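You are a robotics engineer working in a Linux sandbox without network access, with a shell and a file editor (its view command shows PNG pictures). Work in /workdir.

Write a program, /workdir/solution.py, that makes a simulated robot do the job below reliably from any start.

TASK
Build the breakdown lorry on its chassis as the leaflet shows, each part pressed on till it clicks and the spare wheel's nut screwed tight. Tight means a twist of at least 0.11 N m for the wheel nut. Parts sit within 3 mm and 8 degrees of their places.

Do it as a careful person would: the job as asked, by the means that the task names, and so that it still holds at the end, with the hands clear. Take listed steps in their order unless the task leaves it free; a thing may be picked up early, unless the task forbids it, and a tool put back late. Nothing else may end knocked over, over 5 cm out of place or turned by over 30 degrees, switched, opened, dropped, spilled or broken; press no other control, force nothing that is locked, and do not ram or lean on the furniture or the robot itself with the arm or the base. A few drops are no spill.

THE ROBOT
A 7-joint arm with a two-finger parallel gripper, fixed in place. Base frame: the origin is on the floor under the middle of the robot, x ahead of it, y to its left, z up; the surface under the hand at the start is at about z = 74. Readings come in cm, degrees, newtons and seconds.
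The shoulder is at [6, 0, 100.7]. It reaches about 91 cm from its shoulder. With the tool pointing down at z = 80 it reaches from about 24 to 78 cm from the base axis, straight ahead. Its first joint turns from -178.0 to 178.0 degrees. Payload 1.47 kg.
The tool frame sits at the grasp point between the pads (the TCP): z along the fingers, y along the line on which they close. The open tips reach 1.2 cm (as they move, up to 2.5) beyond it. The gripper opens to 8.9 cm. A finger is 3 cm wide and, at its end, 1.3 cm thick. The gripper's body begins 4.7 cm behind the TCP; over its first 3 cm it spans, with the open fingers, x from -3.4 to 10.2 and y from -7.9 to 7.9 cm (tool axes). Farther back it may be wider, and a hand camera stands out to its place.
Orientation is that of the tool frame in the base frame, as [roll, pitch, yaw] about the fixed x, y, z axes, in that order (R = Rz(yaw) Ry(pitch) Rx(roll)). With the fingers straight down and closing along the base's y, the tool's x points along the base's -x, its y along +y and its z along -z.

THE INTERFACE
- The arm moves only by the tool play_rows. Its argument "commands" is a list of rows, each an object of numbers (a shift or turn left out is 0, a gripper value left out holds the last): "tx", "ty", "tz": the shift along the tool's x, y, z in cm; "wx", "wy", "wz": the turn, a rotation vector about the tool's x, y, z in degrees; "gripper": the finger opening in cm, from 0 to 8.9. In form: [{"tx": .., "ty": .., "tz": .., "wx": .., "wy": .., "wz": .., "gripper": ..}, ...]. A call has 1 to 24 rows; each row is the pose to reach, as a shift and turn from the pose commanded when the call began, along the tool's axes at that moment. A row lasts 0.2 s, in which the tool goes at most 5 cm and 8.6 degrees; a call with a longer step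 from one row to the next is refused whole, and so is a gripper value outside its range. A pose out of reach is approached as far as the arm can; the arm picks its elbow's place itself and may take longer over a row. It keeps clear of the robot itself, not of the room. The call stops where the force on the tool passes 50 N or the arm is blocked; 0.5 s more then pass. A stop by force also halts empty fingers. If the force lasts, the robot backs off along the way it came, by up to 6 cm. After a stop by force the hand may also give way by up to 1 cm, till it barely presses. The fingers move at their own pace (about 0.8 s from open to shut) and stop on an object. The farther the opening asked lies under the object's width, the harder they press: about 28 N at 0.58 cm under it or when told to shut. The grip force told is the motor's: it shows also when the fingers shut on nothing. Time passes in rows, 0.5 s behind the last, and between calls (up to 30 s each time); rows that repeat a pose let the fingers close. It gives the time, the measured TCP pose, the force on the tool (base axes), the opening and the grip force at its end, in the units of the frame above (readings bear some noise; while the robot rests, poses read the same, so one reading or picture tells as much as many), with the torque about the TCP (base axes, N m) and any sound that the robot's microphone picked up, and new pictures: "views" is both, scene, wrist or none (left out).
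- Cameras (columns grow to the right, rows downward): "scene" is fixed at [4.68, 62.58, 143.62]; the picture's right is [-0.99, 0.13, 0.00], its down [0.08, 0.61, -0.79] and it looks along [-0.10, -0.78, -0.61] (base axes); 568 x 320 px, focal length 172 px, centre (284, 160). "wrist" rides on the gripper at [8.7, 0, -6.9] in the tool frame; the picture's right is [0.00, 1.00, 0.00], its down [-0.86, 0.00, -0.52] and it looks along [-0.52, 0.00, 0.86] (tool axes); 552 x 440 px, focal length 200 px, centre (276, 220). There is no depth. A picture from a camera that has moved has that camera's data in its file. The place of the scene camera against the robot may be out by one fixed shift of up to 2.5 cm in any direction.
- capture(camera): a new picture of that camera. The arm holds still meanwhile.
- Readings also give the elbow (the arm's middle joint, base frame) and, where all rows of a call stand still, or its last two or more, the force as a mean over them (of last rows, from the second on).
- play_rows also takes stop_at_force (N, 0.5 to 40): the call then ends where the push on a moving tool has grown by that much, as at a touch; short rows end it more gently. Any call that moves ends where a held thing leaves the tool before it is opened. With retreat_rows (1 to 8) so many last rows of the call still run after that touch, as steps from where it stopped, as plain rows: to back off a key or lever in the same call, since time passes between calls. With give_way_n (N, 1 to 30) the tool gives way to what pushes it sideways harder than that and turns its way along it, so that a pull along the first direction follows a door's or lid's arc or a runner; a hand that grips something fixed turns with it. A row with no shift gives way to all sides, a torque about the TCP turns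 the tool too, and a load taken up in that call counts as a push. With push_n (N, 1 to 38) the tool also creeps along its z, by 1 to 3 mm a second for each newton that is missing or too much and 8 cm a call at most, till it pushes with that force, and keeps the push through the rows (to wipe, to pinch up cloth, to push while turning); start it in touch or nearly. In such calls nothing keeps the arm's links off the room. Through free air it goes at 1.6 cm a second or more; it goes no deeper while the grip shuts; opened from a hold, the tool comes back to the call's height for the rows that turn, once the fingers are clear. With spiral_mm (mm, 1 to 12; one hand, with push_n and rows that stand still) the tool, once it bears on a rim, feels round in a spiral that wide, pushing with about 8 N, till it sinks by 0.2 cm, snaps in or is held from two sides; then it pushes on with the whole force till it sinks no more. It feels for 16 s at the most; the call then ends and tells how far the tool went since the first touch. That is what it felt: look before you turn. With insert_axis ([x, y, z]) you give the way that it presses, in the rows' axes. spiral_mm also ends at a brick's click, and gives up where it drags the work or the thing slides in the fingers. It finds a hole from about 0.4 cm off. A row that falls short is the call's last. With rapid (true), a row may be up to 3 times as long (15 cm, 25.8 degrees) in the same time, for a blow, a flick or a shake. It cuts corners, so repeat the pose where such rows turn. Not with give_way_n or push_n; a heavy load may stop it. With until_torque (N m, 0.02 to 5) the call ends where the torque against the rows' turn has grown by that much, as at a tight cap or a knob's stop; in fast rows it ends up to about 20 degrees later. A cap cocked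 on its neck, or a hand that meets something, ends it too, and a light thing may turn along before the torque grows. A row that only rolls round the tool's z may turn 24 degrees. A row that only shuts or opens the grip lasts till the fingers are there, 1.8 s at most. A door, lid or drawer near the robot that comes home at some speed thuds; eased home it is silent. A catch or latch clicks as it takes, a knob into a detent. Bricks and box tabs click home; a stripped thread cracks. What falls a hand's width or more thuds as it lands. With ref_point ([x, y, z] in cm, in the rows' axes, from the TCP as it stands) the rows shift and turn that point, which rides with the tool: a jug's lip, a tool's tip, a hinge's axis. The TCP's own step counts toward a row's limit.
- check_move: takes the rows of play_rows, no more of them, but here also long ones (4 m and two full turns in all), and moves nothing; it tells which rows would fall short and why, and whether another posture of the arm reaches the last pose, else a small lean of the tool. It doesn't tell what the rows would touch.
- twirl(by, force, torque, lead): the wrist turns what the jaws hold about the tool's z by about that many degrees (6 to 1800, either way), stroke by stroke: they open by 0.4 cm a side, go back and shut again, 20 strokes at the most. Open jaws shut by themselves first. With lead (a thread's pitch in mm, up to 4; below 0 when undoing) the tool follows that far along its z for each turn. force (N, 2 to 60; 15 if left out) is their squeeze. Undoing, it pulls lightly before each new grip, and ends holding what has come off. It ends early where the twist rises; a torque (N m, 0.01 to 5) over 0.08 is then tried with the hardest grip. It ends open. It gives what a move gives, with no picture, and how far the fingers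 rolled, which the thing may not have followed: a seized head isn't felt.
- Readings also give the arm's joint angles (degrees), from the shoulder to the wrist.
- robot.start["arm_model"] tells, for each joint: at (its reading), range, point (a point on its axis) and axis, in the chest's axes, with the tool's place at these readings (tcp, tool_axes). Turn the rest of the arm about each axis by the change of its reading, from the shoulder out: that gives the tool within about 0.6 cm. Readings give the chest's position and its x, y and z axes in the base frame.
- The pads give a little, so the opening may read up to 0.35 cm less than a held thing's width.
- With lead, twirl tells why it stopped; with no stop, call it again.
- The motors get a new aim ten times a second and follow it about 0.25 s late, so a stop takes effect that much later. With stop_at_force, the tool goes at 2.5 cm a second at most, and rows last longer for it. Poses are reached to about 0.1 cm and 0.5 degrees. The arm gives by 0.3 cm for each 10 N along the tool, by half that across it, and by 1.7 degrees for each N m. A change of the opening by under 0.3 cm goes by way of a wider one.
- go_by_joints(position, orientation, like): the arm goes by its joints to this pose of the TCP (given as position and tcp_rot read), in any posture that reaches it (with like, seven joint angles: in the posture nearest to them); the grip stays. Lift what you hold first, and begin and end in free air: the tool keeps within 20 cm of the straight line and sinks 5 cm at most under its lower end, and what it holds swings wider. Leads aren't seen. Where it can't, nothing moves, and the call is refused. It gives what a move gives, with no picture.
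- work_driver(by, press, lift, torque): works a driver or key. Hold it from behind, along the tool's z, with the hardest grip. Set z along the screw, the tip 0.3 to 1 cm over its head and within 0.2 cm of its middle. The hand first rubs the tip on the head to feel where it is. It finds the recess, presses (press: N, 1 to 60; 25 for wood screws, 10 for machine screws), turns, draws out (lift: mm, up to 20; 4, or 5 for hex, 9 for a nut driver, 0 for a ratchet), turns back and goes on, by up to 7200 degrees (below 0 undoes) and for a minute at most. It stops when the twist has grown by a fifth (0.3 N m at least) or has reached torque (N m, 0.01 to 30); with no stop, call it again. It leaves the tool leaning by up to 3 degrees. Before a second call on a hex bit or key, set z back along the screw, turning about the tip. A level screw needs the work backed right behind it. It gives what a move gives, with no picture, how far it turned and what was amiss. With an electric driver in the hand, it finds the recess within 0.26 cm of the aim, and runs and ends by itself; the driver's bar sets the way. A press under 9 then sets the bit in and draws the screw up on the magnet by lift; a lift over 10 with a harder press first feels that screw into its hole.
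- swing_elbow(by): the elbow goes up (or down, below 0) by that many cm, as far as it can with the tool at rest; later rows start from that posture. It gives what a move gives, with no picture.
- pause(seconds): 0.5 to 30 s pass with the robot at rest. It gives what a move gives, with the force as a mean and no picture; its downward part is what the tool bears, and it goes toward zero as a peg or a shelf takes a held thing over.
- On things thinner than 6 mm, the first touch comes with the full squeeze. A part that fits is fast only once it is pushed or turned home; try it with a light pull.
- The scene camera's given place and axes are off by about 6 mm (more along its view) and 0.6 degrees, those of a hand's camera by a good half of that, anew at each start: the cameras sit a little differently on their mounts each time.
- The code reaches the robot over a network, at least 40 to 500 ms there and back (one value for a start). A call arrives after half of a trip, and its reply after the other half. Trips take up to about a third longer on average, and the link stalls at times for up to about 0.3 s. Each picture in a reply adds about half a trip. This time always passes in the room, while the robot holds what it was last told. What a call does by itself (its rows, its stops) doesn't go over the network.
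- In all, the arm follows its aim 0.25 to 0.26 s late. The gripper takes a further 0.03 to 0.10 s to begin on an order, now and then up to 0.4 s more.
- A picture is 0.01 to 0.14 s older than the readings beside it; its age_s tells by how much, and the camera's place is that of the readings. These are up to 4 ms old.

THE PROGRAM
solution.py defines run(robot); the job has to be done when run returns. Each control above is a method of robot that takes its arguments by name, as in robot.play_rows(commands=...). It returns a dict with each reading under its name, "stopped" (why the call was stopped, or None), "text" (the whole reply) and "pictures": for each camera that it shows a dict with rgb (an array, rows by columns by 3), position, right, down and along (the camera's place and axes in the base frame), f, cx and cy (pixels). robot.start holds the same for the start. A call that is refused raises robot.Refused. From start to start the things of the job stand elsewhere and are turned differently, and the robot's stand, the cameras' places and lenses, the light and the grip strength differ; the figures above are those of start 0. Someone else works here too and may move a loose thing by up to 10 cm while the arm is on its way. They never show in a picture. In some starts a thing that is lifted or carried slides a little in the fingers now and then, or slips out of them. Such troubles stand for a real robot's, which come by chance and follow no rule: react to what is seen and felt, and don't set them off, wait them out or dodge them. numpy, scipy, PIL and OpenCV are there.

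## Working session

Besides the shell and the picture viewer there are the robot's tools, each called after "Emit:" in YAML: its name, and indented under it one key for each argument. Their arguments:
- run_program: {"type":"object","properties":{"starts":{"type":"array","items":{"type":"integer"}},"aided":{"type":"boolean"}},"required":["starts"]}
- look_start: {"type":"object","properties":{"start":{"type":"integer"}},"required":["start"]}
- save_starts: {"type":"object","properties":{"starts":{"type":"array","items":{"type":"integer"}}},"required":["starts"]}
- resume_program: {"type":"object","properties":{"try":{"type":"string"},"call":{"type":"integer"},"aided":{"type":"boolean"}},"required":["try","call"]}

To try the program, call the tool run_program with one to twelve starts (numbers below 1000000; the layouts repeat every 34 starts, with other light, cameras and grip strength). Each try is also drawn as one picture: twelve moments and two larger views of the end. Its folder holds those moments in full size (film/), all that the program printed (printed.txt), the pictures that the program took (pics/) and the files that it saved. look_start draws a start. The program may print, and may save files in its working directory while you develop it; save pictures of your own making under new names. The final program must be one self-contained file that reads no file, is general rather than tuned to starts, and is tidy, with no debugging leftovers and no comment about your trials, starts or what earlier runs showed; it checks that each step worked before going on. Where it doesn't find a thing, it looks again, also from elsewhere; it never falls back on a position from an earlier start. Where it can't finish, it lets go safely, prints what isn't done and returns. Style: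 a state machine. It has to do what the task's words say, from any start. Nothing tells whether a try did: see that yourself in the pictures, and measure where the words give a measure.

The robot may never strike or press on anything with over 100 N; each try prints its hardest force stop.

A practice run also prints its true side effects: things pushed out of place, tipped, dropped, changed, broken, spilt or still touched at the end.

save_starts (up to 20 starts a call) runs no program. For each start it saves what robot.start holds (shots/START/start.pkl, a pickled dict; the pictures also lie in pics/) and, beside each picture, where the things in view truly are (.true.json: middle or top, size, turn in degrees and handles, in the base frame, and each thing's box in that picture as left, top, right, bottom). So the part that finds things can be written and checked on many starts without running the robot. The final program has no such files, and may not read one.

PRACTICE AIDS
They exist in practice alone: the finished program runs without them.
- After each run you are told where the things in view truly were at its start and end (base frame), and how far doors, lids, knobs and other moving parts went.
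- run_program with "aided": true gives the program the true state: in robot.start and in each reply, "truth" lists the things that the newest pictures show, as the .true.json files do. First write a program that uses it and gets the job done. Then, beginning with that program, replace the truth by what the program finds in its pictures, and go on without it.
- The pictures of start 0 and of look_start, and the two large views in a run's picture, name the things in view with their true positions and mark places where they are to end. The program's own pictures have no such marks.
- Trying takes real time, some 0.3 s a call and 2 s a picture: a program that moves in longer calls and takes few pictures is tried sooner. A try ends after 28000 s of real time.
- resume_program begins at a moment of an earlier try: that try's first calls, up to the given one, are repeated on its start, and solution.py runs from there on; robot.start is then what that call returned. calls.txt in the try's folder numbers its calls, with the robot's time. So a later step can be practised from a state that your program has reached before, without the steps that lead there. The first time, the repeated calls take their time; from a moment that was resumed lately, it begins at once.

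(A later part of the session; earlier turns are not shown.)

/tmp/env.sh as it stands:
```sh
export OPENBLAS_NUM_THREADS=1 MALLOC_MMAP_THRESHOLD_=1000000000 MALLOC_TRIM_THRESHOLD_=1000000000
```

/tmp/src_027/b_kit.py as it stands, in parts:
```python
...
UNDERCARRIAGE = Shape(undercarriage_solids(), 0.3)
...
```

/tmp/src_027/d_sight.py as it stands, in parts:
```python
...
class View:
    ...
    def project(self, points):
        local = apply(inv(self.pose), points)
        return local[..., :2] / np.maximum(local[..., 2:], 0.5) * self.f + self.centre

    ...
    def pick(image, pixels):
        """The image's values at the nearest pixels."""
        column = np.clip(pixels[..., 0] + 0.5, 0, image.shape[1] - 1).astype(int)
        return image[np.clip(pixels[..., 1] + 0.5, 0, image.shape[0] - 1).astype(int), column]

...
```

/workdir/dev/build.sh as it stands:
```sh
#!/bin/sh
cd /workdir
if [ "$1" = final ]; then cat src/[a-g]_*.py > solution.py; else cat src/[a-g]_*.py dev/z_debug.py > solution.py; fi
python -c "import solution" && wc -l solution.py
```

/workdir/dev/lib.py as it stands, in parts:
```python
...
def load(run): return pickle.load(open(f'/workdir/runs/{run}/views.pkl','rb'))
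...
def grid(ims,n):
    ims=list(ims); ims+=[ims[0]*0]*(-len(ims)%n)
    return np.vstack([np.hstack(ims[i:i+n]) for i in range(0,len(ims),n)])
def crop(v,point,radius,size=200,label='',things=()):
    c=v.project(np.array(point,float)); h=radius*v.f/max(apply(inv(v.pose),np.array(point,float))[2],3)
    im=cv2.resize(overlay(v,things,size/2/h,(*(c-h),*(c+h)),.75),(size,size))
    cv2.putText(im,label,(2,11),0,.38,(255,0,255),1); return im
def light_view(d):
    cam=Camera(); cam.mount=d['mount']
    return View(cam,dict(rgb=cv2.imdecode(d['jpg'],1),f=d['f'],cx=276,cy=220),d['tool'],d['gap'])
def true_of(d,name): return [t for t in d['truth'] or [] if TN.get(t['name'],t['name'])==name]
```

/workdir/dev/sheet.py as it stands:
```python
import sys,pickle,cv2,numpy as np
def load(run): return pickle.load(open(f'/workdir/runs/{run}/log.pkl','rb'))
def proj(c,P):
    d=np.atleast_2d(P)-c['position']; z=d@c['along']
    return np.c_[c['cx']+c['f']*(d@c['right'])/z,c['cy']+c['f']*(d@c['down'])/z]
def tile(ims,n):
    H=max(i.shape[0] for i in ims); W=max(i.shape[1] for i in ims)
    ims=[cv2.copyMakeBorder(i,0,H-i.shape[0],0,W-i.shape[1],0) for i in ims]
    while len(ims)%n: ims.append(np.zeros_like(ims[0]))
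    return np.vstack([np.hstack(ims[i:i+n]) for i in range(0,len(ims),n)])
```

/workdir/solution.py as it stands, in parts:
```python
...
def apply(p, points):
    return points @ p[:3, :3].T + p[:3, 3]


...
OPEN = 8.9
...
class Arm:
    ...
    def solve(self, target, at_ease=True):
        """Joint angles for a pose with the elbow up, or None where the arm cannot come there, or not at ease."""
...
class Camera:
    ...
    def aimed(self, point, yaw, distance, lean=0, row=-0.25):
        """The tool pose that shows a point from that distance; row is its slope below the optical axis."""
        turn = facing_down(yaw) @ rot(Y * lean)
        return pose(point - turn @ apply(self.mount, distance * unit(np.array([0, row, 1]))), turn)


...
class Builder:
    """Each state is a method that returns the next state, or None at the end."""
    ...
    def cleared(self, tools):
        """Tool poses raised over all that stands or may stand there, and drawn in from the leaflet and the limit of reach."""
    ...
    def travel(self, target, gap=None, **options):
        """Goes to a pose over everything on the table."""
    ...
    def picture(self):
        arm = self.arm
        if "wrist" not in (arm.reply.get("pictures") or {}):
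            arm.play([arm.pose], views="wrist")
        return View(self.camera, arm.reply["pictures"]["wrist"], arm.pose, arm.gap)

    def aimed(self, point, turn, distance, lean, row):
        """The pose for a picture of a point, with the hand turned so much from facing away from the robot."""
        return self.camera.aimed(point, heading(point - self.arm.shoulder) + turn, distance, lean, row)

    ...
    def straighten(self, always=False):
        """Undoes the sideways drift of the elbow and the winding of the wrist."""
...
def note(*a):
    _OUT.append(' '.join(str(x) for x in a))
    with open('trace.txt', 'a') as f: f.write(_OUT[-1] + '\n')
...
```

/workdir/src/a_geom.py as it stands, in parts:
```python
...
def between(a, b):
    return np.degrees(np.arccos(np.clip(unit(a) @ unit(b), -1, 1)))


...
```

Emit:
run_program:
  starts: [204,205,206,207,208,209,210,211,212,213,214,215]
  aided: true

```text
start 204: the program ran to its end; ended at 1344 s after 389 calls; force stops 0; side effects: none; picture: runs/030_start204/film.png
truly, at the start (base frame, cm): spare wheel middle [47.9, -8.3, 75.0], turned 97.0 degrees; drive motor middle [60.0, 31.8, 75.8], turned -87.0 degrees; lorry bonnet middle [49.4, 16.1, 76.3], turned -110.0 degrees; front bumper middle [40.8, 28.4, 74.8], turned -170.0 degrees; dashboard middle [51.1, 6.6, 75.9], turned -113.0 degrees; lorry seat middle [52.8, 44.5, 76.0], turned -98.0 degrees; lorry seat middle [38.6, -5.5, 76.0], turned 1.0 degrees; lorry cab middle [63.6, 17.8, 78.1], turned -88.0 degrees; battery pack middle [40.5, 8.5, 75.3], turned 19.0 degrees; exhaust stack middle [48.0, -29.5, 78.3], turned -89.0 degrees; exhaust stack middle [48.0, -35.5, 78.3], turned -90.0 degrees; crane post middle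 [64.4, -56.3, 76.3], turned 176.0 degrees; crane jib middle [37.1, -35.9, 77.9], turned 113.0 degrees; light bar middle [38.2, -43.8, 74.9], turned -157.0 degrees; wheel nut middle [37.7, -10.6, 74.7], turned 63.0 degrees; crane parts tray middle [57.0, -38.0, 74.6], turned -90.0 degrees
truly, at the end (base frame, cm): spare wheel middle [61.9, -14.1, 81.6], turned 115.0 degrees; lorry bonnet middle [61.9, 3.0, 82.5], turned -90.0 degrees; front bumper middle [61.9, 7.7, 81.4], turned -90.0 degrees; lorry cab middle [61.9, -3.7, 84.3], turned -90.0 degrees; battery pack middle [61.9, -8.3, 81.9], turned 90.0 degrees; exhaust stack middle [64.9, -8.0, 84.5], turned -89.0 degrees; exhaust stack middle [58.9, -8.0, 84.5], turned -91.0 degrees; crane post middle [62.0, -20.3, 82.9], turned 90.0 degrees; crane jib middle [62.0, -21.7, 88.5], turned -90.0 degrees; light bar middle [61.9, -2.9, 88.4], turned -90.0 degrees; wheel nut middle [61.9, -14.1, 83.4], turned 53.0 degrees; lorry chassis middle [61.9, -7.0, 78.9], turned -90.0 degrees; lorry leaflet middle [92.8, -3.4, 87.3], turned -90.0 degrees; crane parts tray middle [57.0, -38.0, 74.6], turned -90.0 degrees; cab parts tray middle [57.0, 24.0, 74.6], turned -90.0 degrees
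The battery pack has slid between the pads.
The lorry is built.
mounted 15 pics 145 real 1775s waiting 943s

start 205: the program ran to its end; ended at 900 s after 201 calls; force stops 0; side effects: none; picture: runs/030_start205/film.png
truly, at the start (base frame, cm): spare wheel middle [39.0, -2.4, 75.0], turned 17.0 degrees; drive motor middle [41.2, 20.8, 75.4], turned 62.0 degrees; lorry bonnet middle [38.3, 33.1, 75.9], turned 141.0 degrees; front bumper middle [48.5, 35.5, 75.2], turned 21.0 degrees; dashboard middle [53.9, 41.5, 76.3], turned 2.0 degrees; lorry seat middle [46.6, 14.9, 76.0], turned -137.0 degrees; lorry seat middle [39.9, 9.0, 76.0], turned 49.0 degrees; lorry cab middle [63.6, 27.8, 78.1], turned -88.0 degrees; battery pack middle [50.0, 4.2, 75.3], turned 175.0 degrees; exhaust stack middle [48.0, -19.5, 78.3], turned -89.0 degrees; exhaust stack middle [48.0, -25.5, 78.3], turned -90.0 degrees; crane post middle [36.8, -38.8, 76.3], turned -36.0 degrees; crane jib middle [46.8, -34.7, 78.3], turned -80.0 degrees; light bar middle [66.0, -21.2, 75.3], turned 0.0 degrees; wheel nut middle [34.7, -32.9, 74.7], turned -75.0 degrees; lorry chassis middle [62.0, 3.0, 78.9], turned -90.0 degrees
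truly, at the end (base frame, cm): spare wheel middle [39.0, -2.4, 75.0], turned 17.0 degrees; drive motor middle [41.2, 20.8, 75.4], turned 62.0 degrees; lorry bonnet middle [38.3, 33.1, 75.9], turned 141.0 degrees; front bumper middle [48.5, 35.5, 75.2], turned 21.0 degrees; dashboard middle [53.9, 41.5, 76.3], turned 2.0 degrees; lorry seat middle [46.6, 14.9, 76.0], turned -137.0 degrees; lorry seat middle [39.1, 9.8, 76.0], turned 33.0 degrees; lorry cab middle [63.6, 27.8, 78.1], turned -88.0 degrees; battery pack middle [57.0, 6.2, 76.3], turned -76.0 degrees; exhaust stack middle [48.0, -19.5, 78.3], turned -89.0 degrees; exhaust stack middle [48.0, -25.5, 78.3], turned -90.0 degrees; crane post middle [36.8, -38.8, 76.3], turned -36.0 degrees; crane jib middle [46.8, -34.7, 78.3], turned -80.0 degrees; light bar middle [66.0, -21.2, 75.3], turned 0.0 degrees; wheel nut middle [34.7, -32.9, 74.7], turned -75.0 degrees; lorry chassis middle [62.0, 3.0, 78.9], turned -90.0 degrees
The battery pack has left the fingers.
The battery pack has left the fingers.
Giving up: the battery pack could not be mounted.
Not done: battery pack, drive motor, dashboard, seat, seat, cab, bumper, bonnet, spare wheel, wheel nut, light bar, exhaust stack, exhaust stack, crane post, crane jib.
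mounted 0 pics 138 real 1564s waiting 520s

start 206: the program ran to its end; ended at 1303 s after 383 calls; force stops 0; side effects: none; picture: runs/030_start206/film.png
truly, at the start (base frame, cm): spare wheel middle [40.3, -15.1, 75.0], turned -116.0 degrees; drive motor middle [45.3, 28.9, 75.4], turned 82.0 degrees; lorry bonnet middle [71.3, 45.5, 76.3], turned -90.0 degrees; front bumper middle [45.4, 12.5, 74.8], turned 30.0 degrees; dashboard middle [52.2, 31.9, 76.3], turned 178.0 degrees; lorry seat middle [57.3, 30.3, 76.4], turned 137.0 degrees; lorry seat middle [44.8, 40.5, 76.0], turned -42.0 degrees; lorry cab middle [68.6, 32.8, 78.1], turned -88.0 degrees; battery pack middle [53.5, 21.9, 75.3], turned 37.0 degrees; exhaust stack middle [53.0, -14.5, 78.3], turned -89.0 degrees; exhaust stack middle [53.0, -20.5, 78.3], turned -90.0 degrees; crane post middle [51.8, -41.3, 76.3], turned 78.0 degrees; crane jib middle [51.5, 3.9, 77.9], turned -19.0 degrees; light bar middle [43.0, -6.9, 74.9], turned -63.0 degrees; wheel nut middle [44.7, -25.5, 74.7], turned 3.0 degrees; cab parts tray middle [62.0, 39.0, 74.6], turned -90.0 degrees
truly, at the end (base frame, cm): spare wheel middle [67.0, 0.9, 81.6], turned -129.0 degrees; lorry bonnet middle [67.0, 18.0, 82.5], turned -90.0 degrees; front bumper middle [67.0, 22.7, 81.4], turned -90.0 degrees; lorry seat middle [65.5, 9.9, 82.6], turned -90.0 degrees; lorry cab middle [67.0, 11.3, 84.3], turned -90.0 degrees; battery pack middle [67.0, 6.7, 81.9], turned 90.0 degrees; exhaust stack middle [64.0, 7.0, 84.5], turned -90.0 degrees; exhaust stack middle [70.0, 7.0, 84.5], turned -90.0 degrees; crane post middle [66.9, -5.3, 82.9], turned 90.0 degrees; crane jib middle [66.9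, -6.7, 88.5], turned -90.0 degrees; light bar middle [67.0, 12.1, 88.4], turned 90.0 degrees; wheel nut middle [67.0, 0.9, 83.4], turned 15.0 degrees; lorry chassis middle [67.0, 8.0, 78.9], turned -90.0 degrees; lorry leaflet middle [98.7, 7.9, 87.3], turned -93.0 degrees; crane parts tray middle [62.0, -23.0, 74.6], turned -90.0 degrees; cab parts tray middle [62.0, 39.0, 74.6], turned -90.0 degrees
The dashboard has slid between the pads.
The spare wheel has slid between the pads.
The lorry is built.
mounted 15 pics 135 real 1660s waiting 914s

start 207: the program ran to its end; ended at 1129 s after 358 calls; force stops 0; side effects: none; picture: runs/030_start207/film.png
truly, at the start (base frame, cm): spare wheel middle [46.1, -12.3, 75.0], turned -8.0 degrees; drive motor middle [51.7, 3.8, 75.4], turned 172.0 degrees; lorry bonnet middle [71.3, 30.5, 76.3], turned -90.0 degrees; front bumper middle [43.1, 6.7, 74.8], turned -42.0 degrees; dashboard middle [55.8, 25.4, 76.3], turned -98.0 degrees; lorry seat middle [36.4, 25.0, 76.0], turned -153.0 degrees; lorry seat middle [46.0, 24.4, 76.0], turned 163.0 degrees; lorry cab middle [54.6, 17.7, 78.1], turned 172.0 degrees; battery pack middle [52.3, 32.6, 75.7], turned -126.0 degrees; exhaust stack middle [53.0, -29.5, 78.3], turned -89.0 degrees; exhaust stack middle [53.0, -35.5, 78.3], turned -90.0 degrees; crane post middle [55.1, -9.5, 76.3], turned -139.0 degrees; crane jib middle [70.4, -43.8, 78.3], turned -88.0 degrees; light bar middle [51.3, -53.8, 74.9], turned 86.0 degrees; wheel nut middle [36.7, -29.0, 74.7], turned 33.0 degrees
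truly, at the end (base frame, cm): spare wheel middle [66.9, -14.1, 81.6], turned -16.0 degrees; lorry bonnet middle [67.0, 3.0, 82.5], turned -90.0 degrees; front bumper middle [67.0, 7.7, 81.4], turned -90.0 degrees; lorry cab middle [67.0, -3.7, 84.3], turned -90.0 degrees; battery pack middle [66.9, -8.3, 81.9], turned -90.0 degrees; exhaust stack middle [69.9, -8.0, 84.5], turned -91.0 degrees; exhaust stack middle [63.9, -8.0, 84.5], turned -90.0 degrees; crane post middle [66.9, -20.3, 82.9], turned -90.0 degrees; crane jib middle [66.9, -21.7, 88.5], turned -89.0 degrees; light bar middle [67.0, -2.9, 88.4], turned 91.0 degrees; wheel nut middle [66.9, -14.1, 83.4], turned 33.0 degrees; lorry chassis middle [66.9, -7.0, 78.9], turned -90.0 degrees; lorry leaflet middle [98.7, -6.8, 87.3], turned -88.0 degrees; crane parts tray middle [62.0, -38.0, 74.6], turned -90.0 degrees; cab parts tray middle [62.0, 24.0, 74.6], turned -90.0 degrees
The dashboard has slid between the pads.
The seat has slid between the pads.
The lorry is built.
mounted 15 pics 130 real 1616s waiting 845s

start 208: the program ran to its end; ended at 1153 s after 345 calls; force stops 0; side effects: none; picture: runs/030_start208/film.png
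truly, at the start (base frame, cm): spare wheel middle [40.1, 3.0, 75.0], turned 116.0 degrees; drive motor middle [39.8, 18.1, 75.4], turned 70.0 degrees; lorry bonnet middle [66.3, 40.5, 76.3], turned -90.0 degrees; front bumper middle [51.2, 41.4, 75.2], turned -176.0 degrees; dashboard middle [39.3, 40.3, 75.9], turned -61.0 degrees; lorry seat middle [40.1, 34.1, 76.0], turned 36.0 degrees; lorry seat middle [32.0, 23.9, 76.0], turned -157.0 degrees; lorry cab middle [63.6, 27.8, 78.1], turned -88.0 degrees; battery pack middle [47.0, 14.1, 75.3], turned -47.0 degrees; exhaust stack middle [48.0, -19.5, 78.3], turned -89.0 degrees; exhaust stack middle [48.0, -25.5, 78.3], turned -90.0 degrees; crane post middle [44.7, -11.8, 76.3], turned -162.0 degrees; crane jib middle [65.3, -33.9, 78.3], turned -88.0 degrees; light bar middle [40.2, -31.4, 74.9], turned 4.0 degrees; wheel nut middle [60.7, -45.8, 74.7], turned -171.0 degrees; lorry chassis middle [62.0, 3.0, 78.9], turned -90.0 degrees
truly, at the end (base frame, cm): spare wheel middle [61.9, -4.2, 81.6], turned 124.0 degrees; lorry bonnet middle [62.0, 12.9, 82.5], turned -90.0 degrees; front bumper middle [62.0, 17.7, 81.4], turned -90.0 degrees; lorry seat middle [60.5, 4.8, 82.6], turned -91.0 degrees; lorry cab middle [61.9, 6.2, 84.3], turned -90.0 degrees; battery pack middle [61.9, 1.6, 81.9], turned -91.0 degrees; exhaust stack middle [64.9, 1.9, 84.5], turned -92.0 degrees; exhaust stack middle [58.9, 1.9, 84.5], turned -91.0 degrees; crane post middle [61.8, -10.4, 82.9], turned -90.0 degrees; crane jib middle [61.8, -11.7, 88.5], turned -90.0 degrees; light bar middle [61.9, 7.0, 88.4], turned 90.0 degrees; wheel nut middle [61.9, -4.2, 83.4], turned -169.0 degrees; lorry chassis middle [61.9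, 2.9, 78.9], turned -90.0 degrees; lorry leaflet middle [93.3, 3.3, 87.3], turned -93.0 degrees; crane parts tray middle [57.0, -28.0, 74.6], turned -90.0 degrees; cab parts tray middle [57.0, 34.0, 74.6], turned -90.0 degrees
The light bar has slid between the pads.
The crane post has slid between the pads.
The lorry is built.
mounted 15 pics 125 real 1526s waiting 791s

start 209: the program ran to its end; ended at 1192 s after 354 calls; force stops 0; side effects: none; picture: runs/030_start209/film.png
truly, at the start (base frame, cm): spare wheel middle [32.9, -26.3, 75.0], turned -20.0 degrees; drive motor middle [55.0, 41.8, 75.8], turned -87.0 degrees; lorry bonnet middle [61.3, 40.5, 76.3], turned -90.0 degrees; front bumper middle [33.0, 35.6, 74.8], turned 59.0 degrees; dashboard middle [42.8, 27.9, 76.3], turned 6.0 degrees; lorry seat middle [33.4, 8.9, 76.0], turned 3.0 degrees; lorry seat middle [39.2, 8.7, 76.0], turned 54.0 degrees; lorry cab middle [58.6, 27.8, 78.1], turned -88.0 degrees; battery pack middle [40.7, -5.0, 75.3], turned -89.0 degrees; exhaust stack middle [43.0, -19.5, 78.3], turned -89.0 degrees; exhaust stack middle [43.0, -25.5, 78.3], turned -90.0 degrees; crane post middle [59.6, -44.5, 76.3], turned 111.0 degrees; crane jib middle [34.4, -9.0, 77.9], turned 105.0 degrees; light bar middle [36.4, -44.8, 74.9], turned 153.0 degrees; wheel nut middle [34.5, -37.9, 74.7], turned -87.0 degrees; crane parts tray middle [52.0, -28.0, 74.6], turned -90.0 degrees
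truly, at the end (base frame, cm): spare wheel middle [57.0, -4.1, 81.6], turned 4.0 degrees; lorry bonnet middle [57.0, 13.0, 82.5], turned -90.0 degrees; front bumper middle [57.0, 17.7, 81.4], turned -90.0 degrees; lorry cab middle [57.0, 6.3, 84.3], turned -90.0 degrees; battery pack middle [57.0, 1.7, 81.9], turned -90.0 degrees; exhaust stack middle [54.0, 2.0, 84.5], turned -90.0 degrees; exhaust stack middle [60.0, 2.0, 84.5], turned -89.0 degrees; crane post middle [57.0, -10.3, 82.9], turned 90.0 degrees; crane jib middle [57.0, -11.7, 88.5], turned -90.0 degrees; light bar middle [57.0, 7.1, 88.4], turned -90.0 degrees; wheel nut middle [57.0, -4.1, 83.4], turned -73.0 degrees; lorry chassis middle [57.0, 3.0, 78.9], turned -90.0 degrees; lorry leaflet middle [89.2, 3.5, 87.3], turned -92.0 degrees; crane parts tray middle [52.0, -28.0, 74.6], turned -90.0 degrees; cab parts tray middle [52.0, 34.0, 74.6], turned -90.0 degrees
The lorry is built.
mounted 15 pics 130 real 1598s waiting 846s

start 210: the program ran to its end; ended at 1121 s after 344 calls; force stops 0; side effects: none; picture: runs/030_start210/film.png
truly, at the start (base frame, cm): spare wheel middle [51.8, -32.0, 75.4], turned -87.0 degrees; drive motor middle [34.5, 25.8, 75.4], turned 21.0 degrees; lorry bonnet middle [61.3, 30.5, 76.3], turned -90.0 degrees; front bumper middle [42.3, 29.2, 75.2], turned 2.0 degrees; dashboard middle [46.8, 29.4, 76.3], turned -3.0 degrees; lorry seat middle [34.0, 14.6, 76.0], turned -143.0 degrees; lorry seat middle [44.8, 17.2, 76.4], turned 51.0 degrees; lorry cab middle [41.1, 4.0, 77.7], turned -98.0 degrees; battery pack middle [43.2, -9.8, 75.3], turned -92.0 degrees; exhaust stack middle [43.0, -29.5, 78.3], turned -89.0 degrees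; exhaust stack middle [43.0, -35.5, 78.3], turned -90.0 degrees; crane post middle [30.1, -49.9, 76.3], turned -134.0 degrees; crane jib middle [40.7, -54.5, 77.9], turned 31.0 degrees; light bar middle [35.0, -39.9, 74.9], turned 178.0 degrees; wheel nut middle [31.9, -26.9, 74.7], turned -70.0 degrees; lorry chassis middle [57.0, -7.0, 78.9], turned -90.0 degrees
truly, at the end (base frame, cm): spare wheel middle [56.9, -14.1, 81.6], turned -77.0 degrees; lorry bonnet middle [56.9, 3.0, 82.5], turned -90.0 degrees; front bumper middle [56.9, 7.7, 81.4], turned -89.0 degrees; lorry cab middle [56.9, -3.7, 84.3], turned -90.0 degrees; battery pack middle [56.9, -8.3, 81.9], turned -90.0 degrees; exhaust stack middle [59.9, -8.0, 84.5], turned -90.0 degrees; exhaust stack middle [53.9, -8.0, 84.5], turned -89.0 degrees; crane post middle [57.0, -20.3, 82.9], turned -90.0 degrees; crane jib middle [57.0, -21.7, 88.5], turned -90.0 degrees; light bar middle [56.9, -2.9, 88.4], turned -90.0 degrees; wheel nut middle [57.0, -14.1, 83.4], turned -82.0 degrees; lorry chassis middle [56.9, -7.0, 78.9], turned -90.0 degrees; lorry leaflet middle [88.5, -7.5, 87.3], turned -93.0 degrees; crane parts tray middle [52.0, -38.0, 74.6], turned -90.0 degrees; cab parts tray middle [52.0, 24.0, 74.6], turned -90.0 degrees
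The crane jib has slid between the pads.
The lorry is built.
mounted 15 pics 125 real 1496s waiting 778s

start 211: the program ran to its end; ended at 1522 s after 430 calls; force stops 0; side effects: none; picture: runs/030_start211/film.png
truly, at the start (base frame, cm): spare wheel middle [51.8, -22.0, 75.4], turned -87.0 degrees; drive motor middle [45.4, 27.5, 75.8], turned -144.0 degrees; lorry bonnet middle [61.3, 40.5, 76.3], turned -90.0 degrees; front bumper middle [34.0, 43.1, 74.8], turned 82.0 degrees; dashboard middle [35.8, 51.7, 75.9], turned 42.0 degrees; lorry seat middle [33.4, 23.2, 76.0], turned -144.0 degrees; lorry seat middle [41.2, 0.5, 76.0], turned -113.0 degrees; lorry cab middle [58.6, 27.8, 78.1], turned -88.0 degrees; battery pack middle [34.3, 7.9, 75.3], turned -68.0 degrees; exhaust stack middle [43.0, -19.5, 78.3], turned -89.0 degrees; exhaust stack middle [43.0, -25.5, 78.3], turned -90.0 degrees; crane post middle [63.4, -44.5, 76.3], turned 161.0 degrees; crane jib middle [40.7, -7.6, 77.9], turned 15.0 degrees; wheel nut middle [34.7, -24.5, 74.7], turned -136.0 degrees; lorry chassis middle [57.0, 3.0, 78.9], turned -90.0 degrees; cab parts tray middle [52.0, 34.0, 74.6], turned -90.0 degrees
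truly, at the end (base frame, cm): spare wheel middle [56.7, -4.2, 81.6], turned -70.0 degrees; lorry bonnet middle [57.0, 12.9, 82.5], turned -91.0 degrees; front bumper middle [57.1, 17.7, 81.4], turned -91.0 degrees; lorry seat middle [55.4, 4.8, 82.6], turned -91.0 degrees; lorry cab middle [56.9, 6.2, 84.3], turned -91.0 degrees; battery pack middle [56.8, 1.6, 81.9], turned -91.0 degrees; exhaust stack middle [59.8, 1.9, 84.5], turned -91.0 degrees; exhaust stack middle [53.8, 2.0, 84.5], turned -2.0 degrees; crane post middle [56.6, -10.4, 82.9], turned 89.0 degrees; crane jib middle [56.6, -11.7, 88.5], turned -91.0 degrees; light bar middle [56.9, 7.0, 88.4], turned 89.0 degrees; wheel nut middle [56.7, -4.2, 83.4], turned -71.0 degrees; lorry chassis middle [56.8, 2.9, 78.9], turned -91.0 degrees; lorry leaflet middle [87.8, 2.1, 87.3], turned -89.0 degrees; crane parts tray middle [52.0, -28.0, 74.6], turned -90.0 degrees; cab parts tray middle [52.0, 34.0, 74.6], turned -90.0 degrees
The cab has left the fingers.
The cab has slid between the pads.
The bonnet has slid between the pads.
The exhaust stack has slid between the pads.
The exhaust stack sits askew.
The exhaust stack has left the fingers.
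The lorry is built.
mounted 15 pics 163 real 1803s waiting 973s

start 212: the program ran to its end; ended at 1235 s after 353 calls; force stops 0; side effects: none; picture: runs/030_start212/film.png
truly, at the start (base frame, cm): spare wheel middle [56.8, -22.0, 75.4], turned -87.0 degrees; drive motor middle [36.9, 24.9, 75.4], turned 87.0 degrees; lorry bonnet middle [49.5, 27.8, 76.3], turned -79.0 degrees; front bumper middle [46.1, 8.8, 74.8], turned -126.0 degrees; dashboard middle [51.9, 37.8, 76.3], turned 175.0 degrees; lorry seat middle [49.7, 52.5, 76.0], turned 104.0 degrees; lorry seat middle [39.5, 2.2, 76.0], turned -115.0 degrees; lorry cab middle [63.6, 27.8, 78.1], turned -88.0 degrees; battery pack middle [43.4, 16.9, 75.3], turned 86.0 degrees; exhaust stack middle [48.0, -19.5, 78.3], turned -89.0 degrees; exhaust stack middle [48.0, -25.5, 78.3], turned -90.0 degrees; crane post middle [55.9, -46.1, 76.3], turned 1.0 degrees; crane jib middle [65.3, -33.9, 78.3], turned -88.0 degrees; light bar middle [66.0, -21.2, 75.3], turned 0.0 degrees; wheel nut middle [48.5, 0.3, 74.7], turned -122.0 degrees; lorry chassis middle [62.0, 3.0, 78.9], turned -90.0 degrees
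truly, at the end (base frame, cm): spare wheel middle [61.9, -4.1, 81.6], turned -77.0 degrees; lorry bonnet middle [62.0, 13.0, 82.5], turned -90.0 degrees; front bumper middle [62.0, 17.7, 81.4], turned -90.0 degrees; lorry cab middle [61.9, 6.3, 84.3], turned -90.0 degrees; battery pack middle [61.9, 1.7, 81.9], turned 90.0 degrees; exhaust stack middle [64.9, 1.9, 84.5], turned -91.0 degrees; exhaust stack middle [58.9, 2.0, 84.5], turned -90.0 degrees; crane post middle [61.9, -10.3, 82.9], turned 90.0 degrees; crane jib middle [61.9, -11.7, 88.5], turned -90.0 degrees; light bar middle [61.9, 7.1, 88.4], turned 89.0 degrees; wheel nut middle [61.9, -4.1, 83.4], turned -104.0 degrees; lorry chassis middle [61.9, 3.0, 78.9], turned -90.0 degrees; lorry leaflet middle [93.3, 9.9, 87.3], turned -87.0 degrees; crane parts tray middle [57.0, -28.0, 74.6], turned -90.0 degrees; cab parts tray middle [57.0, 34.0, 74.6], turned -90.0 degrees
The crane jib has slid between the pads.
The lorry is built.
mounted 15 pics 130 real 1589s waiting 834s

start 213: the program ran to its end; ended at 1469 s after 433 calls; force stops 0; side effects: none; picture: runs/030_start213/film.png
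truly, at the start (base frame, cm): spare wheel middle [56.5, 7.2, 75.0], turned 26.0 degrees; drive motor middle [19.9, 72.0, 75.8], turned -42.0 degrees; lorry bonnet middle [25.3, 75.5, 76.3], turned -45.0 degrees; front bumper middle [32.1, 36.9, 74.8], turned -19.0 degrees; dashboard middle [10.6, 64.8, 76.3], turned 87.0 degrees; lorry seat middle [24.2, 51.2, 76.4], turned -1.0 degrees; lorry seat middle [30.5, 45.0, 76.0], turned 92.0 degrees; lorry cab middle [32.4, 64.6, 78.1], turned -43.0 degrees; battery pack middle [11.1, 52.5, 75.3], turned 74.0 degrees; exhaust stack middle [54.8, 20.2, 78.3], turned -44.0 degrees; exhaust stack middle [59.0, 15.9, 78.3], turned -45.0 degrees; crane post middle [51.6, 27.9, 76.3], turned 53.0 degrees; crane jib middle [72.1, 1.6, 77.9], turned -26.0 degrees; light bar middle [87.0, 24.7, 74.9], turned 61.0 degrees; wheel nut middle [82.7, 9.8, 74.7], turned 74.0 degrees; lorry chassis middle [48.8, 46.0, 78.9], turned -45.0 degrees
truly, at the end (base frame, cm): spare wheel middle [53.7, 40.9, 81.6], turned 35.0 degrees; lorry bonnet middle [41.7, 53.0, 82.5], turned -45.0 degrees; front bumper middle [38.3, 56.4, 81.4], turned -45.0 degrees; dashboard middle [45.4, 49.3, 82.5], turned -46.0 degrees; lorry cab middle [46.4, 48.3, 84.3], turned -45.0 degrees; battery pack middle [49.7, 45.0, 81.9], turned 135.0 degrees; exhaust stack middle [51.6, 47.4, 84.5], turned -44.0 degrees; exhaust stack middle [47.3, 43.1, 84.5], turned -44.0 degrees; crane post middle [58.2, 36.6, 82.9], turned 135.0 degrees; crane jib middle [59.1, 35.6, 88.5], turned -45.0 degrees; light bar middle [45.9, 48.8, 88.4], turned 135.0 degrees; wheel nut middle [53.8, 40.9, 83.4], turned 110.0 degrees; lorry chassis middle [48.8, 45.9, 78.9],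 turned -45.0 degrees; lorry leaflet middle [72.4, 66.6, 87.3], turned -46.0 degrees; crane parts tray middle [67.2, 20.5, 74.6], turned -45.0 degrees; cab parts tray middle [23.3, 64.4, 74.6], turned -45.0 degrees
Held up in approach: stopped in row 9: the force on the tool changed by as much as was asked; the commanded pose now lies on the row's line, as far along as the tool got.
The lorry is built.
mounted 15 pics 148 real 1780s waiting 955s

start 214: the program ran to its end; ended at 1500 s after 424 calls; force stops 0; side effects: none; picture: runs/030_start214/film.png
truly, at the start (base frame, cm): spare wheel middle [37.7, -7.1, 75.0], turned 18.0 degrees; drive motor middle [36.3, 36.8, 75.4], turned -110.0 degrees; lorry bonnet middle [61.3, 35.5, 76.3], turned -90.0 degrees; front bumper middle [29.4, 29.4, 74.8], turned 79.0 degrees; dashboard middle [42.9, 35.1, 76.3], turned 55.0 degrees; lorry seat middle [36.6, 12.7, 76.0], turned -127.0 degrees; lorry seat middle [41.7, 22.8, 76.4], turned -44.0 degrees; lorry cab middle [44.0, 10.1, 77.7], turned -12.0 degrees; battery pack middle [34.2, 7.5, 75.3], turned 59.0 degrees; exhaust stack middle [43.0, -24.5, 78.3], turned -89.0 degrees; exhaust stack middle [43.0, -30.5, 78.3], turned -90.0 degrees; crane post middle [35.4, -45.6, 76.3], turned -172.0 degrees; crane jib middle [66.6, -44.4, 77.9], turned 159.0 degrees; light bar middle [30.9, -32.3, 74.9], turned 91.0 degrees; wheel nut middle [37.0, -33.3, 74.7], turned -30.0 degrees; lorry chassis middle [57.0, -2.0, 78.9], turned -90.0 degrees
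truly, at the end (base frame, cm): spare wheel middle [56.9, -9.2, 81.6], turned 29.0 degrees; lorry bonnet middle [57.0, 8.0, 82.5], turned -90.0 degrees; front bumper middle [57.0, 12.7, 81.4], turned -90.0 degrees; lorry seat middle [55.5, -0.1, 82.6], turned -90.0 degrees; lorry cab middle [57.0, 1.3, 84.3], turned -90.0 degrees; battery pack middle [57.0, -3.3, 81.9], turned 90.0 degrees; exhaust stack middle [54.0, -3.0, 84.5], turned -89.0 degrees; exhaust stack middle [60.0, -3.0, 84.5], turned -90.0 degrees; crane post middle [56.9, -15.3, 82.9], turned -90.0 degrees; crane jib middle [56.9, -16.7, 88.5], turned -90.0 degrees; light bar middle [57.0, 2.1, 88.4], turned 90.0 degrees; wheel nut middle [56.9, -9.1, 83.4], turned 59.0 degrees; lorry chassis middle [57.0, -2.0, 78.9], turned -90.0 degrees; lorry leaflet middle [87.6, -5.9, 87.3], turned -89.0 degrees; crane parts tray middle [52.0, -33.0, 74.6], turned -90.0 degrees; cab parts tray middle [52.0, 29.0, 74.6], turned -90.0 degrees
The battery pack has left the fingers.
The light bar has slid between the pads.
The lorry is built.
mounted 15 pics 150 real 1758s waiting 942s

start 215: the program ran to its end; ended at 1472 s after 416 calls; force stops 0; side effects: none; picture: runs/030_start215/film.png
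truly, at the start (base frame, cm): spare wheel middle [54.9, -49.6, 75.0], turned -90.0 degrees; drive motor middle [55.0, 36.8, 75.8], turned -87.0 degrees; lorry bonnet middle [61.3, 35.5, 76.3], turned -90.0 degrees; front bumper middle [44.6, 36.1, 75.2], turned -40.0 degrees; dashboard middle [34.9, 28.5, 75.9], turned 58.0 degrees; lorry seat middle [34.4, 33.7, 76.0], turned -106.0 degrees; lorry seat middle [41.8, 47.6, 76.0], turned -162.0 degrees; lorry cab middle [35.0, 10.3, 77.7], turned 107.0 degrees; battery pack middle [44.7, -3.5, 75.3], turned -84.0 degrees; exhaust stack middle [43.0, -24.5, 78.3], turned -89.0 degrees; exhaust stack middle [43.0, -30.5, 78.3], turned -90.0 degrees; crane post middle [45.5, -49.2, 76.3], turned 102.0 degrees; crane jib middle [60.3, -38.9, 78.3], turned -88.0 degrees; light bar middle [37.2, -4.4, 74.9], turned 86.0 degrees; wheel nut middle [36.8, -31.6, 74.7], turned 78.0 degrees; cab parts tray middle [52.0, 29.0, 74.6], turned -90.0 degrees
truly, at the end (base frame, cm): spare wheel middle [56.9, -9.2, 81.6], turned -79.0 degrees; lorry bonnet middle [57.0, 8.0, 82.5], turned -90.0 degrees; front bumper middle [57.0, 12.7, 81.4], turned -90.0 degrees; lorry cab middle [57.0, 1.3, 84.3], turned -90.0 degrees; battery pack middle [57.0, -3.3, 81.9], turned -90.0 degrees; exhaust stack middle [54.0, -3.0, 84.5], turned -91.0 degrees; exhaust stack middle [60.0, -3.0, 84.5], turned -90.0 degrees; crane post middle [56.9, -15.3, 82.9], turned 90.0 degrees; crane jib middle [56.9, -16.7, 88.5], turned -90.0 degrees; light bar middle [57.0, 2.1, 88.4], turned 90.0 degrees; wheel nut middle [57.0, -9.1, 83.4], turned 170.0 degrees; lorry chassis middle [57.0, -2.0, 78.9], turned -90.0 degrees; lorry leaflet middle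 [90.0, -2.0, 87.3], turned -90.0 degrees; crane parts tray middle [52.0, -33.0, 74.6], turned -90.0 degrees; cab parts tray middle [52.0, 29.0, 74.6], turned -90.0 degrees
The battery pack has left the fingers.
The bonnet has left the fingers.
The lorry is built.
mounted 15 pics 155 real 1782s waiting 927s
```

```bash
cd /workdir; head -60 runs/030_start205/trace.txt | cut -c1-210
```

```text
[14 56s] survey>choose [61.97  2.97 80.6 ] -90.1 mount [ 0.21 -0.08 -0.24 -0.14 -0.01  0.04] missing [] cal 0.68
[14 56s] choose>locate ==== battery pack try 1
[17 95s] locate>prepare  views 2 score 0.73 up 1.00 est-true [-0.02 -0.    0.02] 0.3 tilt 0 lead 221
[17 95s] prepare>approach final True w 2.6 q 1.88 skew 0 lean 0 tip [ 0.   -0.    1.25]
[24 115s] approach>grip  above 0.74
[25 117s] grip>lift gap 2.57 force 27.8 w 2.6
     ! 27 carry stopped in row 9: the held thing left the tool;  None [-0.8, -0.5, 0.0] [54.94, 3.41, 87.15] LEFT
[27 122s] carry RAISED Dropped() [-12.3  11.2  16.8 120.2  -3.9  49.4 -42.3] [54.94  3.41 87.15] spare 21.9
[28 123s] dropped>look_round 
[33 138s] look_round>choose -seat +battery pack[41.14  7.9  75.29]up1.0s0.64 +seat[39.06  9.79 75.99]up1.0s0.62
[33 138s] choose>locate ==== battery pack try 2
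[36 154s] locate>prepare  views 2 score 0.68 up 0.02 mid-true [-0.06 -0.01  0.01] tilt 90 lead 35
[36 154s] prepare>approach final False w 3.4 q 0.00 skew 0 lean 29 tip [-0.17  0.    1.2 ]
[44 189s] approach>grip  above 0.65
[45 191s] grip>lift gap 3.38 force 28.0 w 3.4
     ! 47 carry stopped in row 8: the held thing left the tool;  thud [-0.4, -0.6, -0.1] [50.06, -1.56, 87.57] LEFT
[47 195s] carry RAISED Dropped() [ -1.3  17.3  -2.9 108.6   4.8  75.6  65.6] [50.06 -1.56 87.57] spare 17.2
[48 197s] dropped>look_round 
[53 211s] look_round>choose +battery pack[ 59.12 -12.79  75.29]up1.0s0.51
[53 211s] choose>locate ==== battery pack try 3
[57 243s] locate>choose -battery pack
[57 243s] choose>look_round ==== battery pack try 4
[65 269s] look_round>choose 
[65 269s] choose>search ==== battery pack try 5
[80 329s] search>choose 
[80 329s] choose>look_round ==== battery pack try 6
[86 363s] look_round>choose 
[86 363s] choose>search ==== battery pack try 7
[103 425s] search>choose 
[103 425s] choose>look_round ==== battery pack try 8
[108 459s] look_round>choose 
[108 459s] choose>search ==== battery pack try 9
[125 521s] search>choose 
[125 521s] choose>look_round ==== battery pack try 10
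[131 550s] look_round>choose +battery pack[ 67.16 -12.11  75.79]up0.9s0.51
[131 550s] choose>locate ==== battery pack try 11
[135 575s] locate>choose -battery pack
[135 575s] choose>look_round ==== battery pack try 12
[140 592s] look_round>choose 
[140 592s] choose>search ==== battery pack try 13
[156 655s] search>choose +battery pack[56.08  1.29 76.25]up0.4s0.48
[156 655s] choose>locate ==== battery pack try 14
[160 693s] locate>choose -battery pack
[160 693s] choose>look_round ==== battery pack try 15
[168 721s] look_round>choose +battery pack[57.61 18.49 75.29]up1.0s0.53
[168 721s] choose>locate ==== battery pack try 16
[171 749s] locate>choose -battery pack
[171 749s] choose>look_round ==== battery pack try 17
[177 770s] look_round>choose 
[177 770s] choose>search ==== battery pack try 18
[193 831s] search>choose +battery pack[ 66.71 -10.    75.7 ]up0.0s0.36
[193 831s] choose>locate ==== battery pack try 19
[195 858s] locate>choose -battery pack
[195 858s] choose>look_round ==== battery pack try 20
[200 878s] look_round>choose 
[200 878s] choose RAISED Unfinished('the battery pack could not be mounted') [ -37.6   38.1   38.9   75.7  -16.1   76.2 -106.1] [66.56 -9.43 94.07] spare 6.9
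[201 900s] give_up>None 
```

View /workdir/runs/030_start205/film.png

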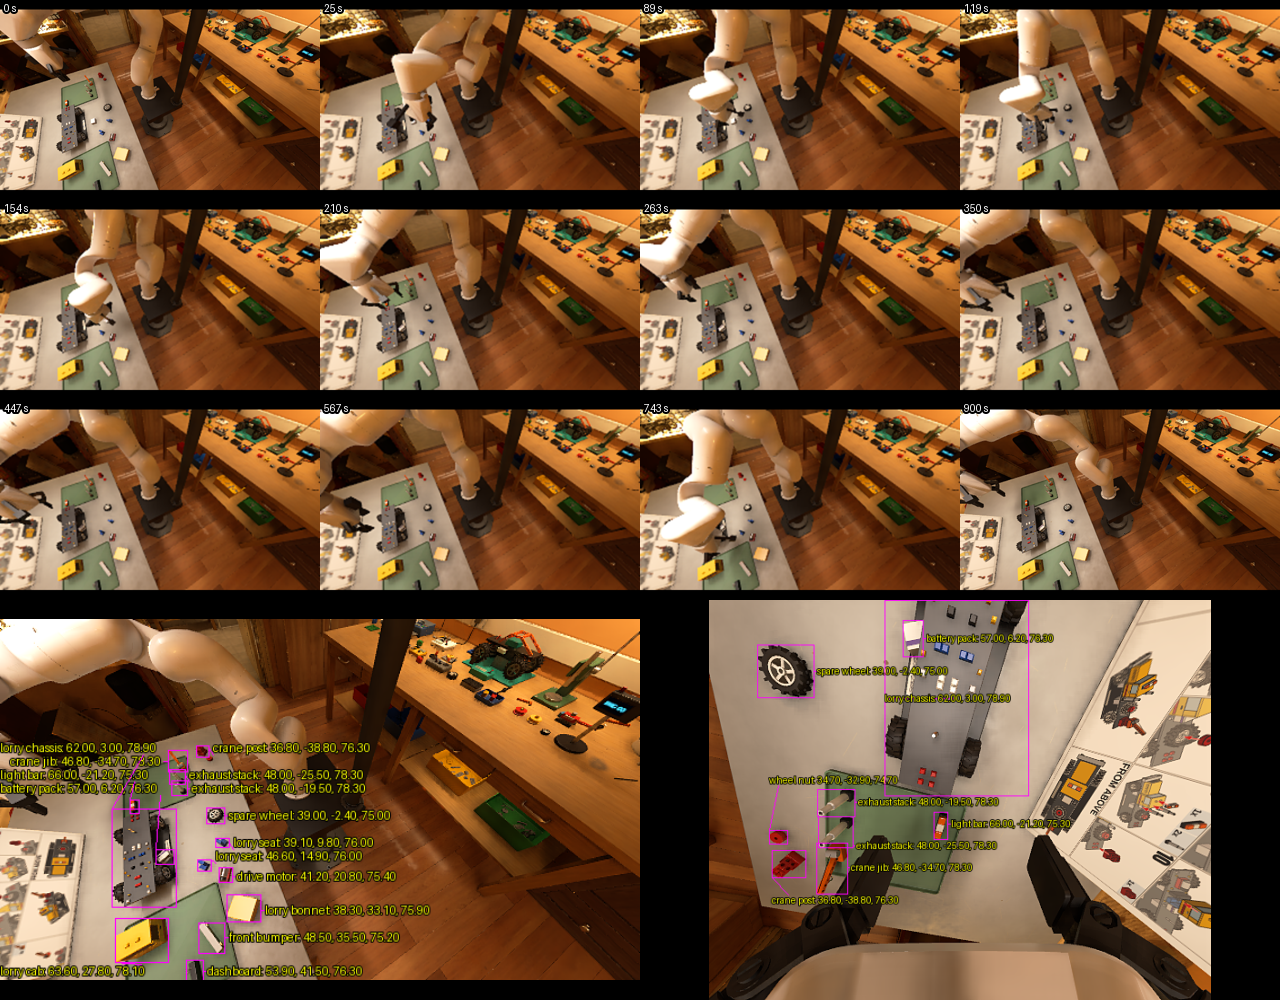

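```bash
cd /workdir; cat > dev/q9.py <<'E'
from lib import *
L=load('030_start205'); ims=[]; P=np.array([57,6.2,76.3]); R=[]
for d in L:
    if d['call']>48:
        v=light_view(d); px=v.project(P)
        if v.pick(v.free,px) and true_of(d,'battery pack'): R.append((np.linalg.norm(v.eye-P),d))
print(true_of(R[0][1],'battery pack'))
R.sort(key=lambda r:r[0]); seen=[]
for dist,d in R:
    v=light_view(d)
    if any(between(v.eye-P,s)<14 for s in seen): continue
    seen.append(v.eye-P); ims.append(crop(v,P+(1,-2,0),11,400,f"{d['call']} {d['state']} {dist:.0f} {(v.eye-P).round()}",[(UNDERCARRIAGE,d['chassis'])]))
cv2.imwrite('/workdir/dev/v.png',grid(ims[:8],4))
E
cd dev; . /tmp/env.sh; python q9.py
```

```text
[{'name': 'battery pack', 'centre': [57.0, 6.2, 76.3], 'size': [2.6, 3.4, 2.6], 'yaw': -76.0, 'tilt': 90, 'foot_top_z': [75.0, 77.6]}]
```

View /workdir/dev/v.png

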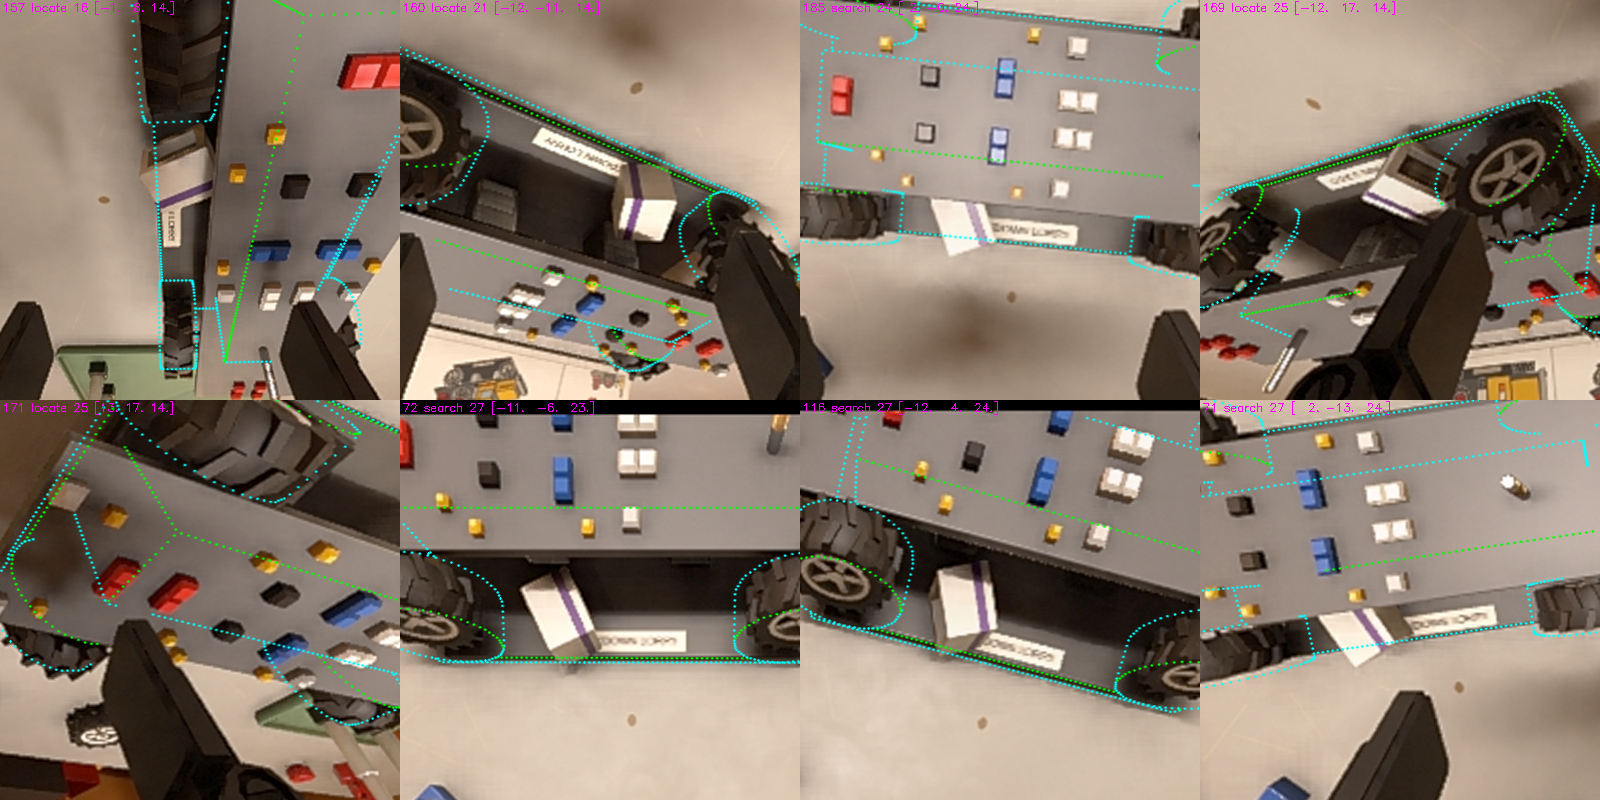

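```bash
cd /workdir; sh dev/build.sh; cat >> solution.py <<'E'

def _low(b):
    ch = b.bench.chassis; b.state = 'x_low'
    for local, az, lean_, dist in (((0,0,-4),0,0,20),((0,0,-4),180,-30,20),((0,0,-4),180,-40,22),((0,0,-4),140,-35,22),((0,0,-4),220,-35,22),((0,0,-4),0,-25,20),((13,0,-4),-90,-35,20),((-13,0,-4),90,-35,20)):
        pt = apply(ch, np.array(local, float))
        tool = b.cleared([b.camera.aimed(pt, az, dist, lean_, 0)])[0]
        ok = b.arm.solve(tool, at_ease=False) is not None
        note('low', local, az, lean_, ok, (tool @ b.camera.mount)[:3, 3] - pt)
        if ok:
            try: b.straighten(); b.travel(tool, OPEN, views='wrist'); b.picture()
            except Blocked as e: note(e); b.straighten(True)
    return None
Builder.choose = _low
E
```

```text
2293 solution.py
```

Emit:
run_program:
  starts: [2]
  aided: true

```text
start 2: the program ran to its end; ended at 157 s after 34 calls; force stops 0; side effects: none; picture: runs/031_start2/film.png
truly, at the start (base frame, cm): spare wheel middle [40.3, -15.1, 75.0], turned -116.0 degrees; drive motor middle [45.3, 29.0, 75.4], turned 82.0 degrees; lorry bonnet middle [71.3, 45.5, 76.3], turned -90.0 degrees; front bumper middle [45.4, 12.5, 74.8], turned 30.0 degrees; dashboard middle [52.2, 31.9, 76.3], turned 178.0 degrees; lorry seat middle [57.3, 30.3, 76.4], turned 137.0 degrees; lorry seat middle [44.8, 40.5, 76.0], turned -42.0 degrees; lorry cab middle [68.6, 32.8, 78.1], turned -88.0 degrees; battery pack middle [53.5, 21.9, 75.3], turned 37.0 degrees; exhaust stack middle [53.0, -14.5, 78.3], turned -89.0 degrees; exhaust stack middle [53.0, -20.5, 78.3], turned -90.0 degrees; crane post middle [51.9, -41.3, 76.3], turned 78.0 degrees; crane jib middle [51.5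, 3.9, 77.9], turned -19.0 degrees; light bar middle [43.0, -6.9, 74.9], turned -63.0 degrees; wheel nut middle [44.7, -25.5, 74.7], turned 3.0 degrees; crane parts tray middle [62.0, -23.0, 74.6], turned -90.0 degrees
truly, at the end (base frame, cm): spare wheel middle [40.3, -15.1, 75.0], turned -116.0 degrees; drive motor middle [45.3, 29.0, 75.4], turned 82.0 degrees; lorry bonnet middle [71.3, 45.5, 76.3], turned -90.0 degrees; front bumper middle [45.4, 12.5, 74.8], turned 30.0 degrees; dashboard middle [52.2, 31.9, 76.3], turned 178.0 degrees; lorry seat middle [57.3, 30.3, 76.4], turned 137.0 degrees; lorry seat middle [44.8, 40.5, 76.0], turned -42.0 degrees; lorry cab middle [68.6, 32.8, 78.1], turned -88.0 degrees; battery pack middle [53.5, 21.9, 75.3], turned 37.0 degrees; exhaust stack middle [53.0, -14.5, 78.3], turned -89.0 degrees; exhaust stack middle [53.0, -20.5, 78.3], turned -90.0 degrees; crane post middle [51.9, -41.3, 76.3], turned 78.0 degrees; crane jib middle [51.5, 3.9, 77.9], turned -19.0 degrees; light bar middle [43.0, -6.9, 74.9], turned -63.0 degrees; cab parts tray middle [62.0, 39.0, 74.6], turned -90.0 degrees; lorry chassis middle [67.0, 8.0, 78.9], turned -90.0 degrees
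mounted 0 pics 21 real 116s waiting 78s
```

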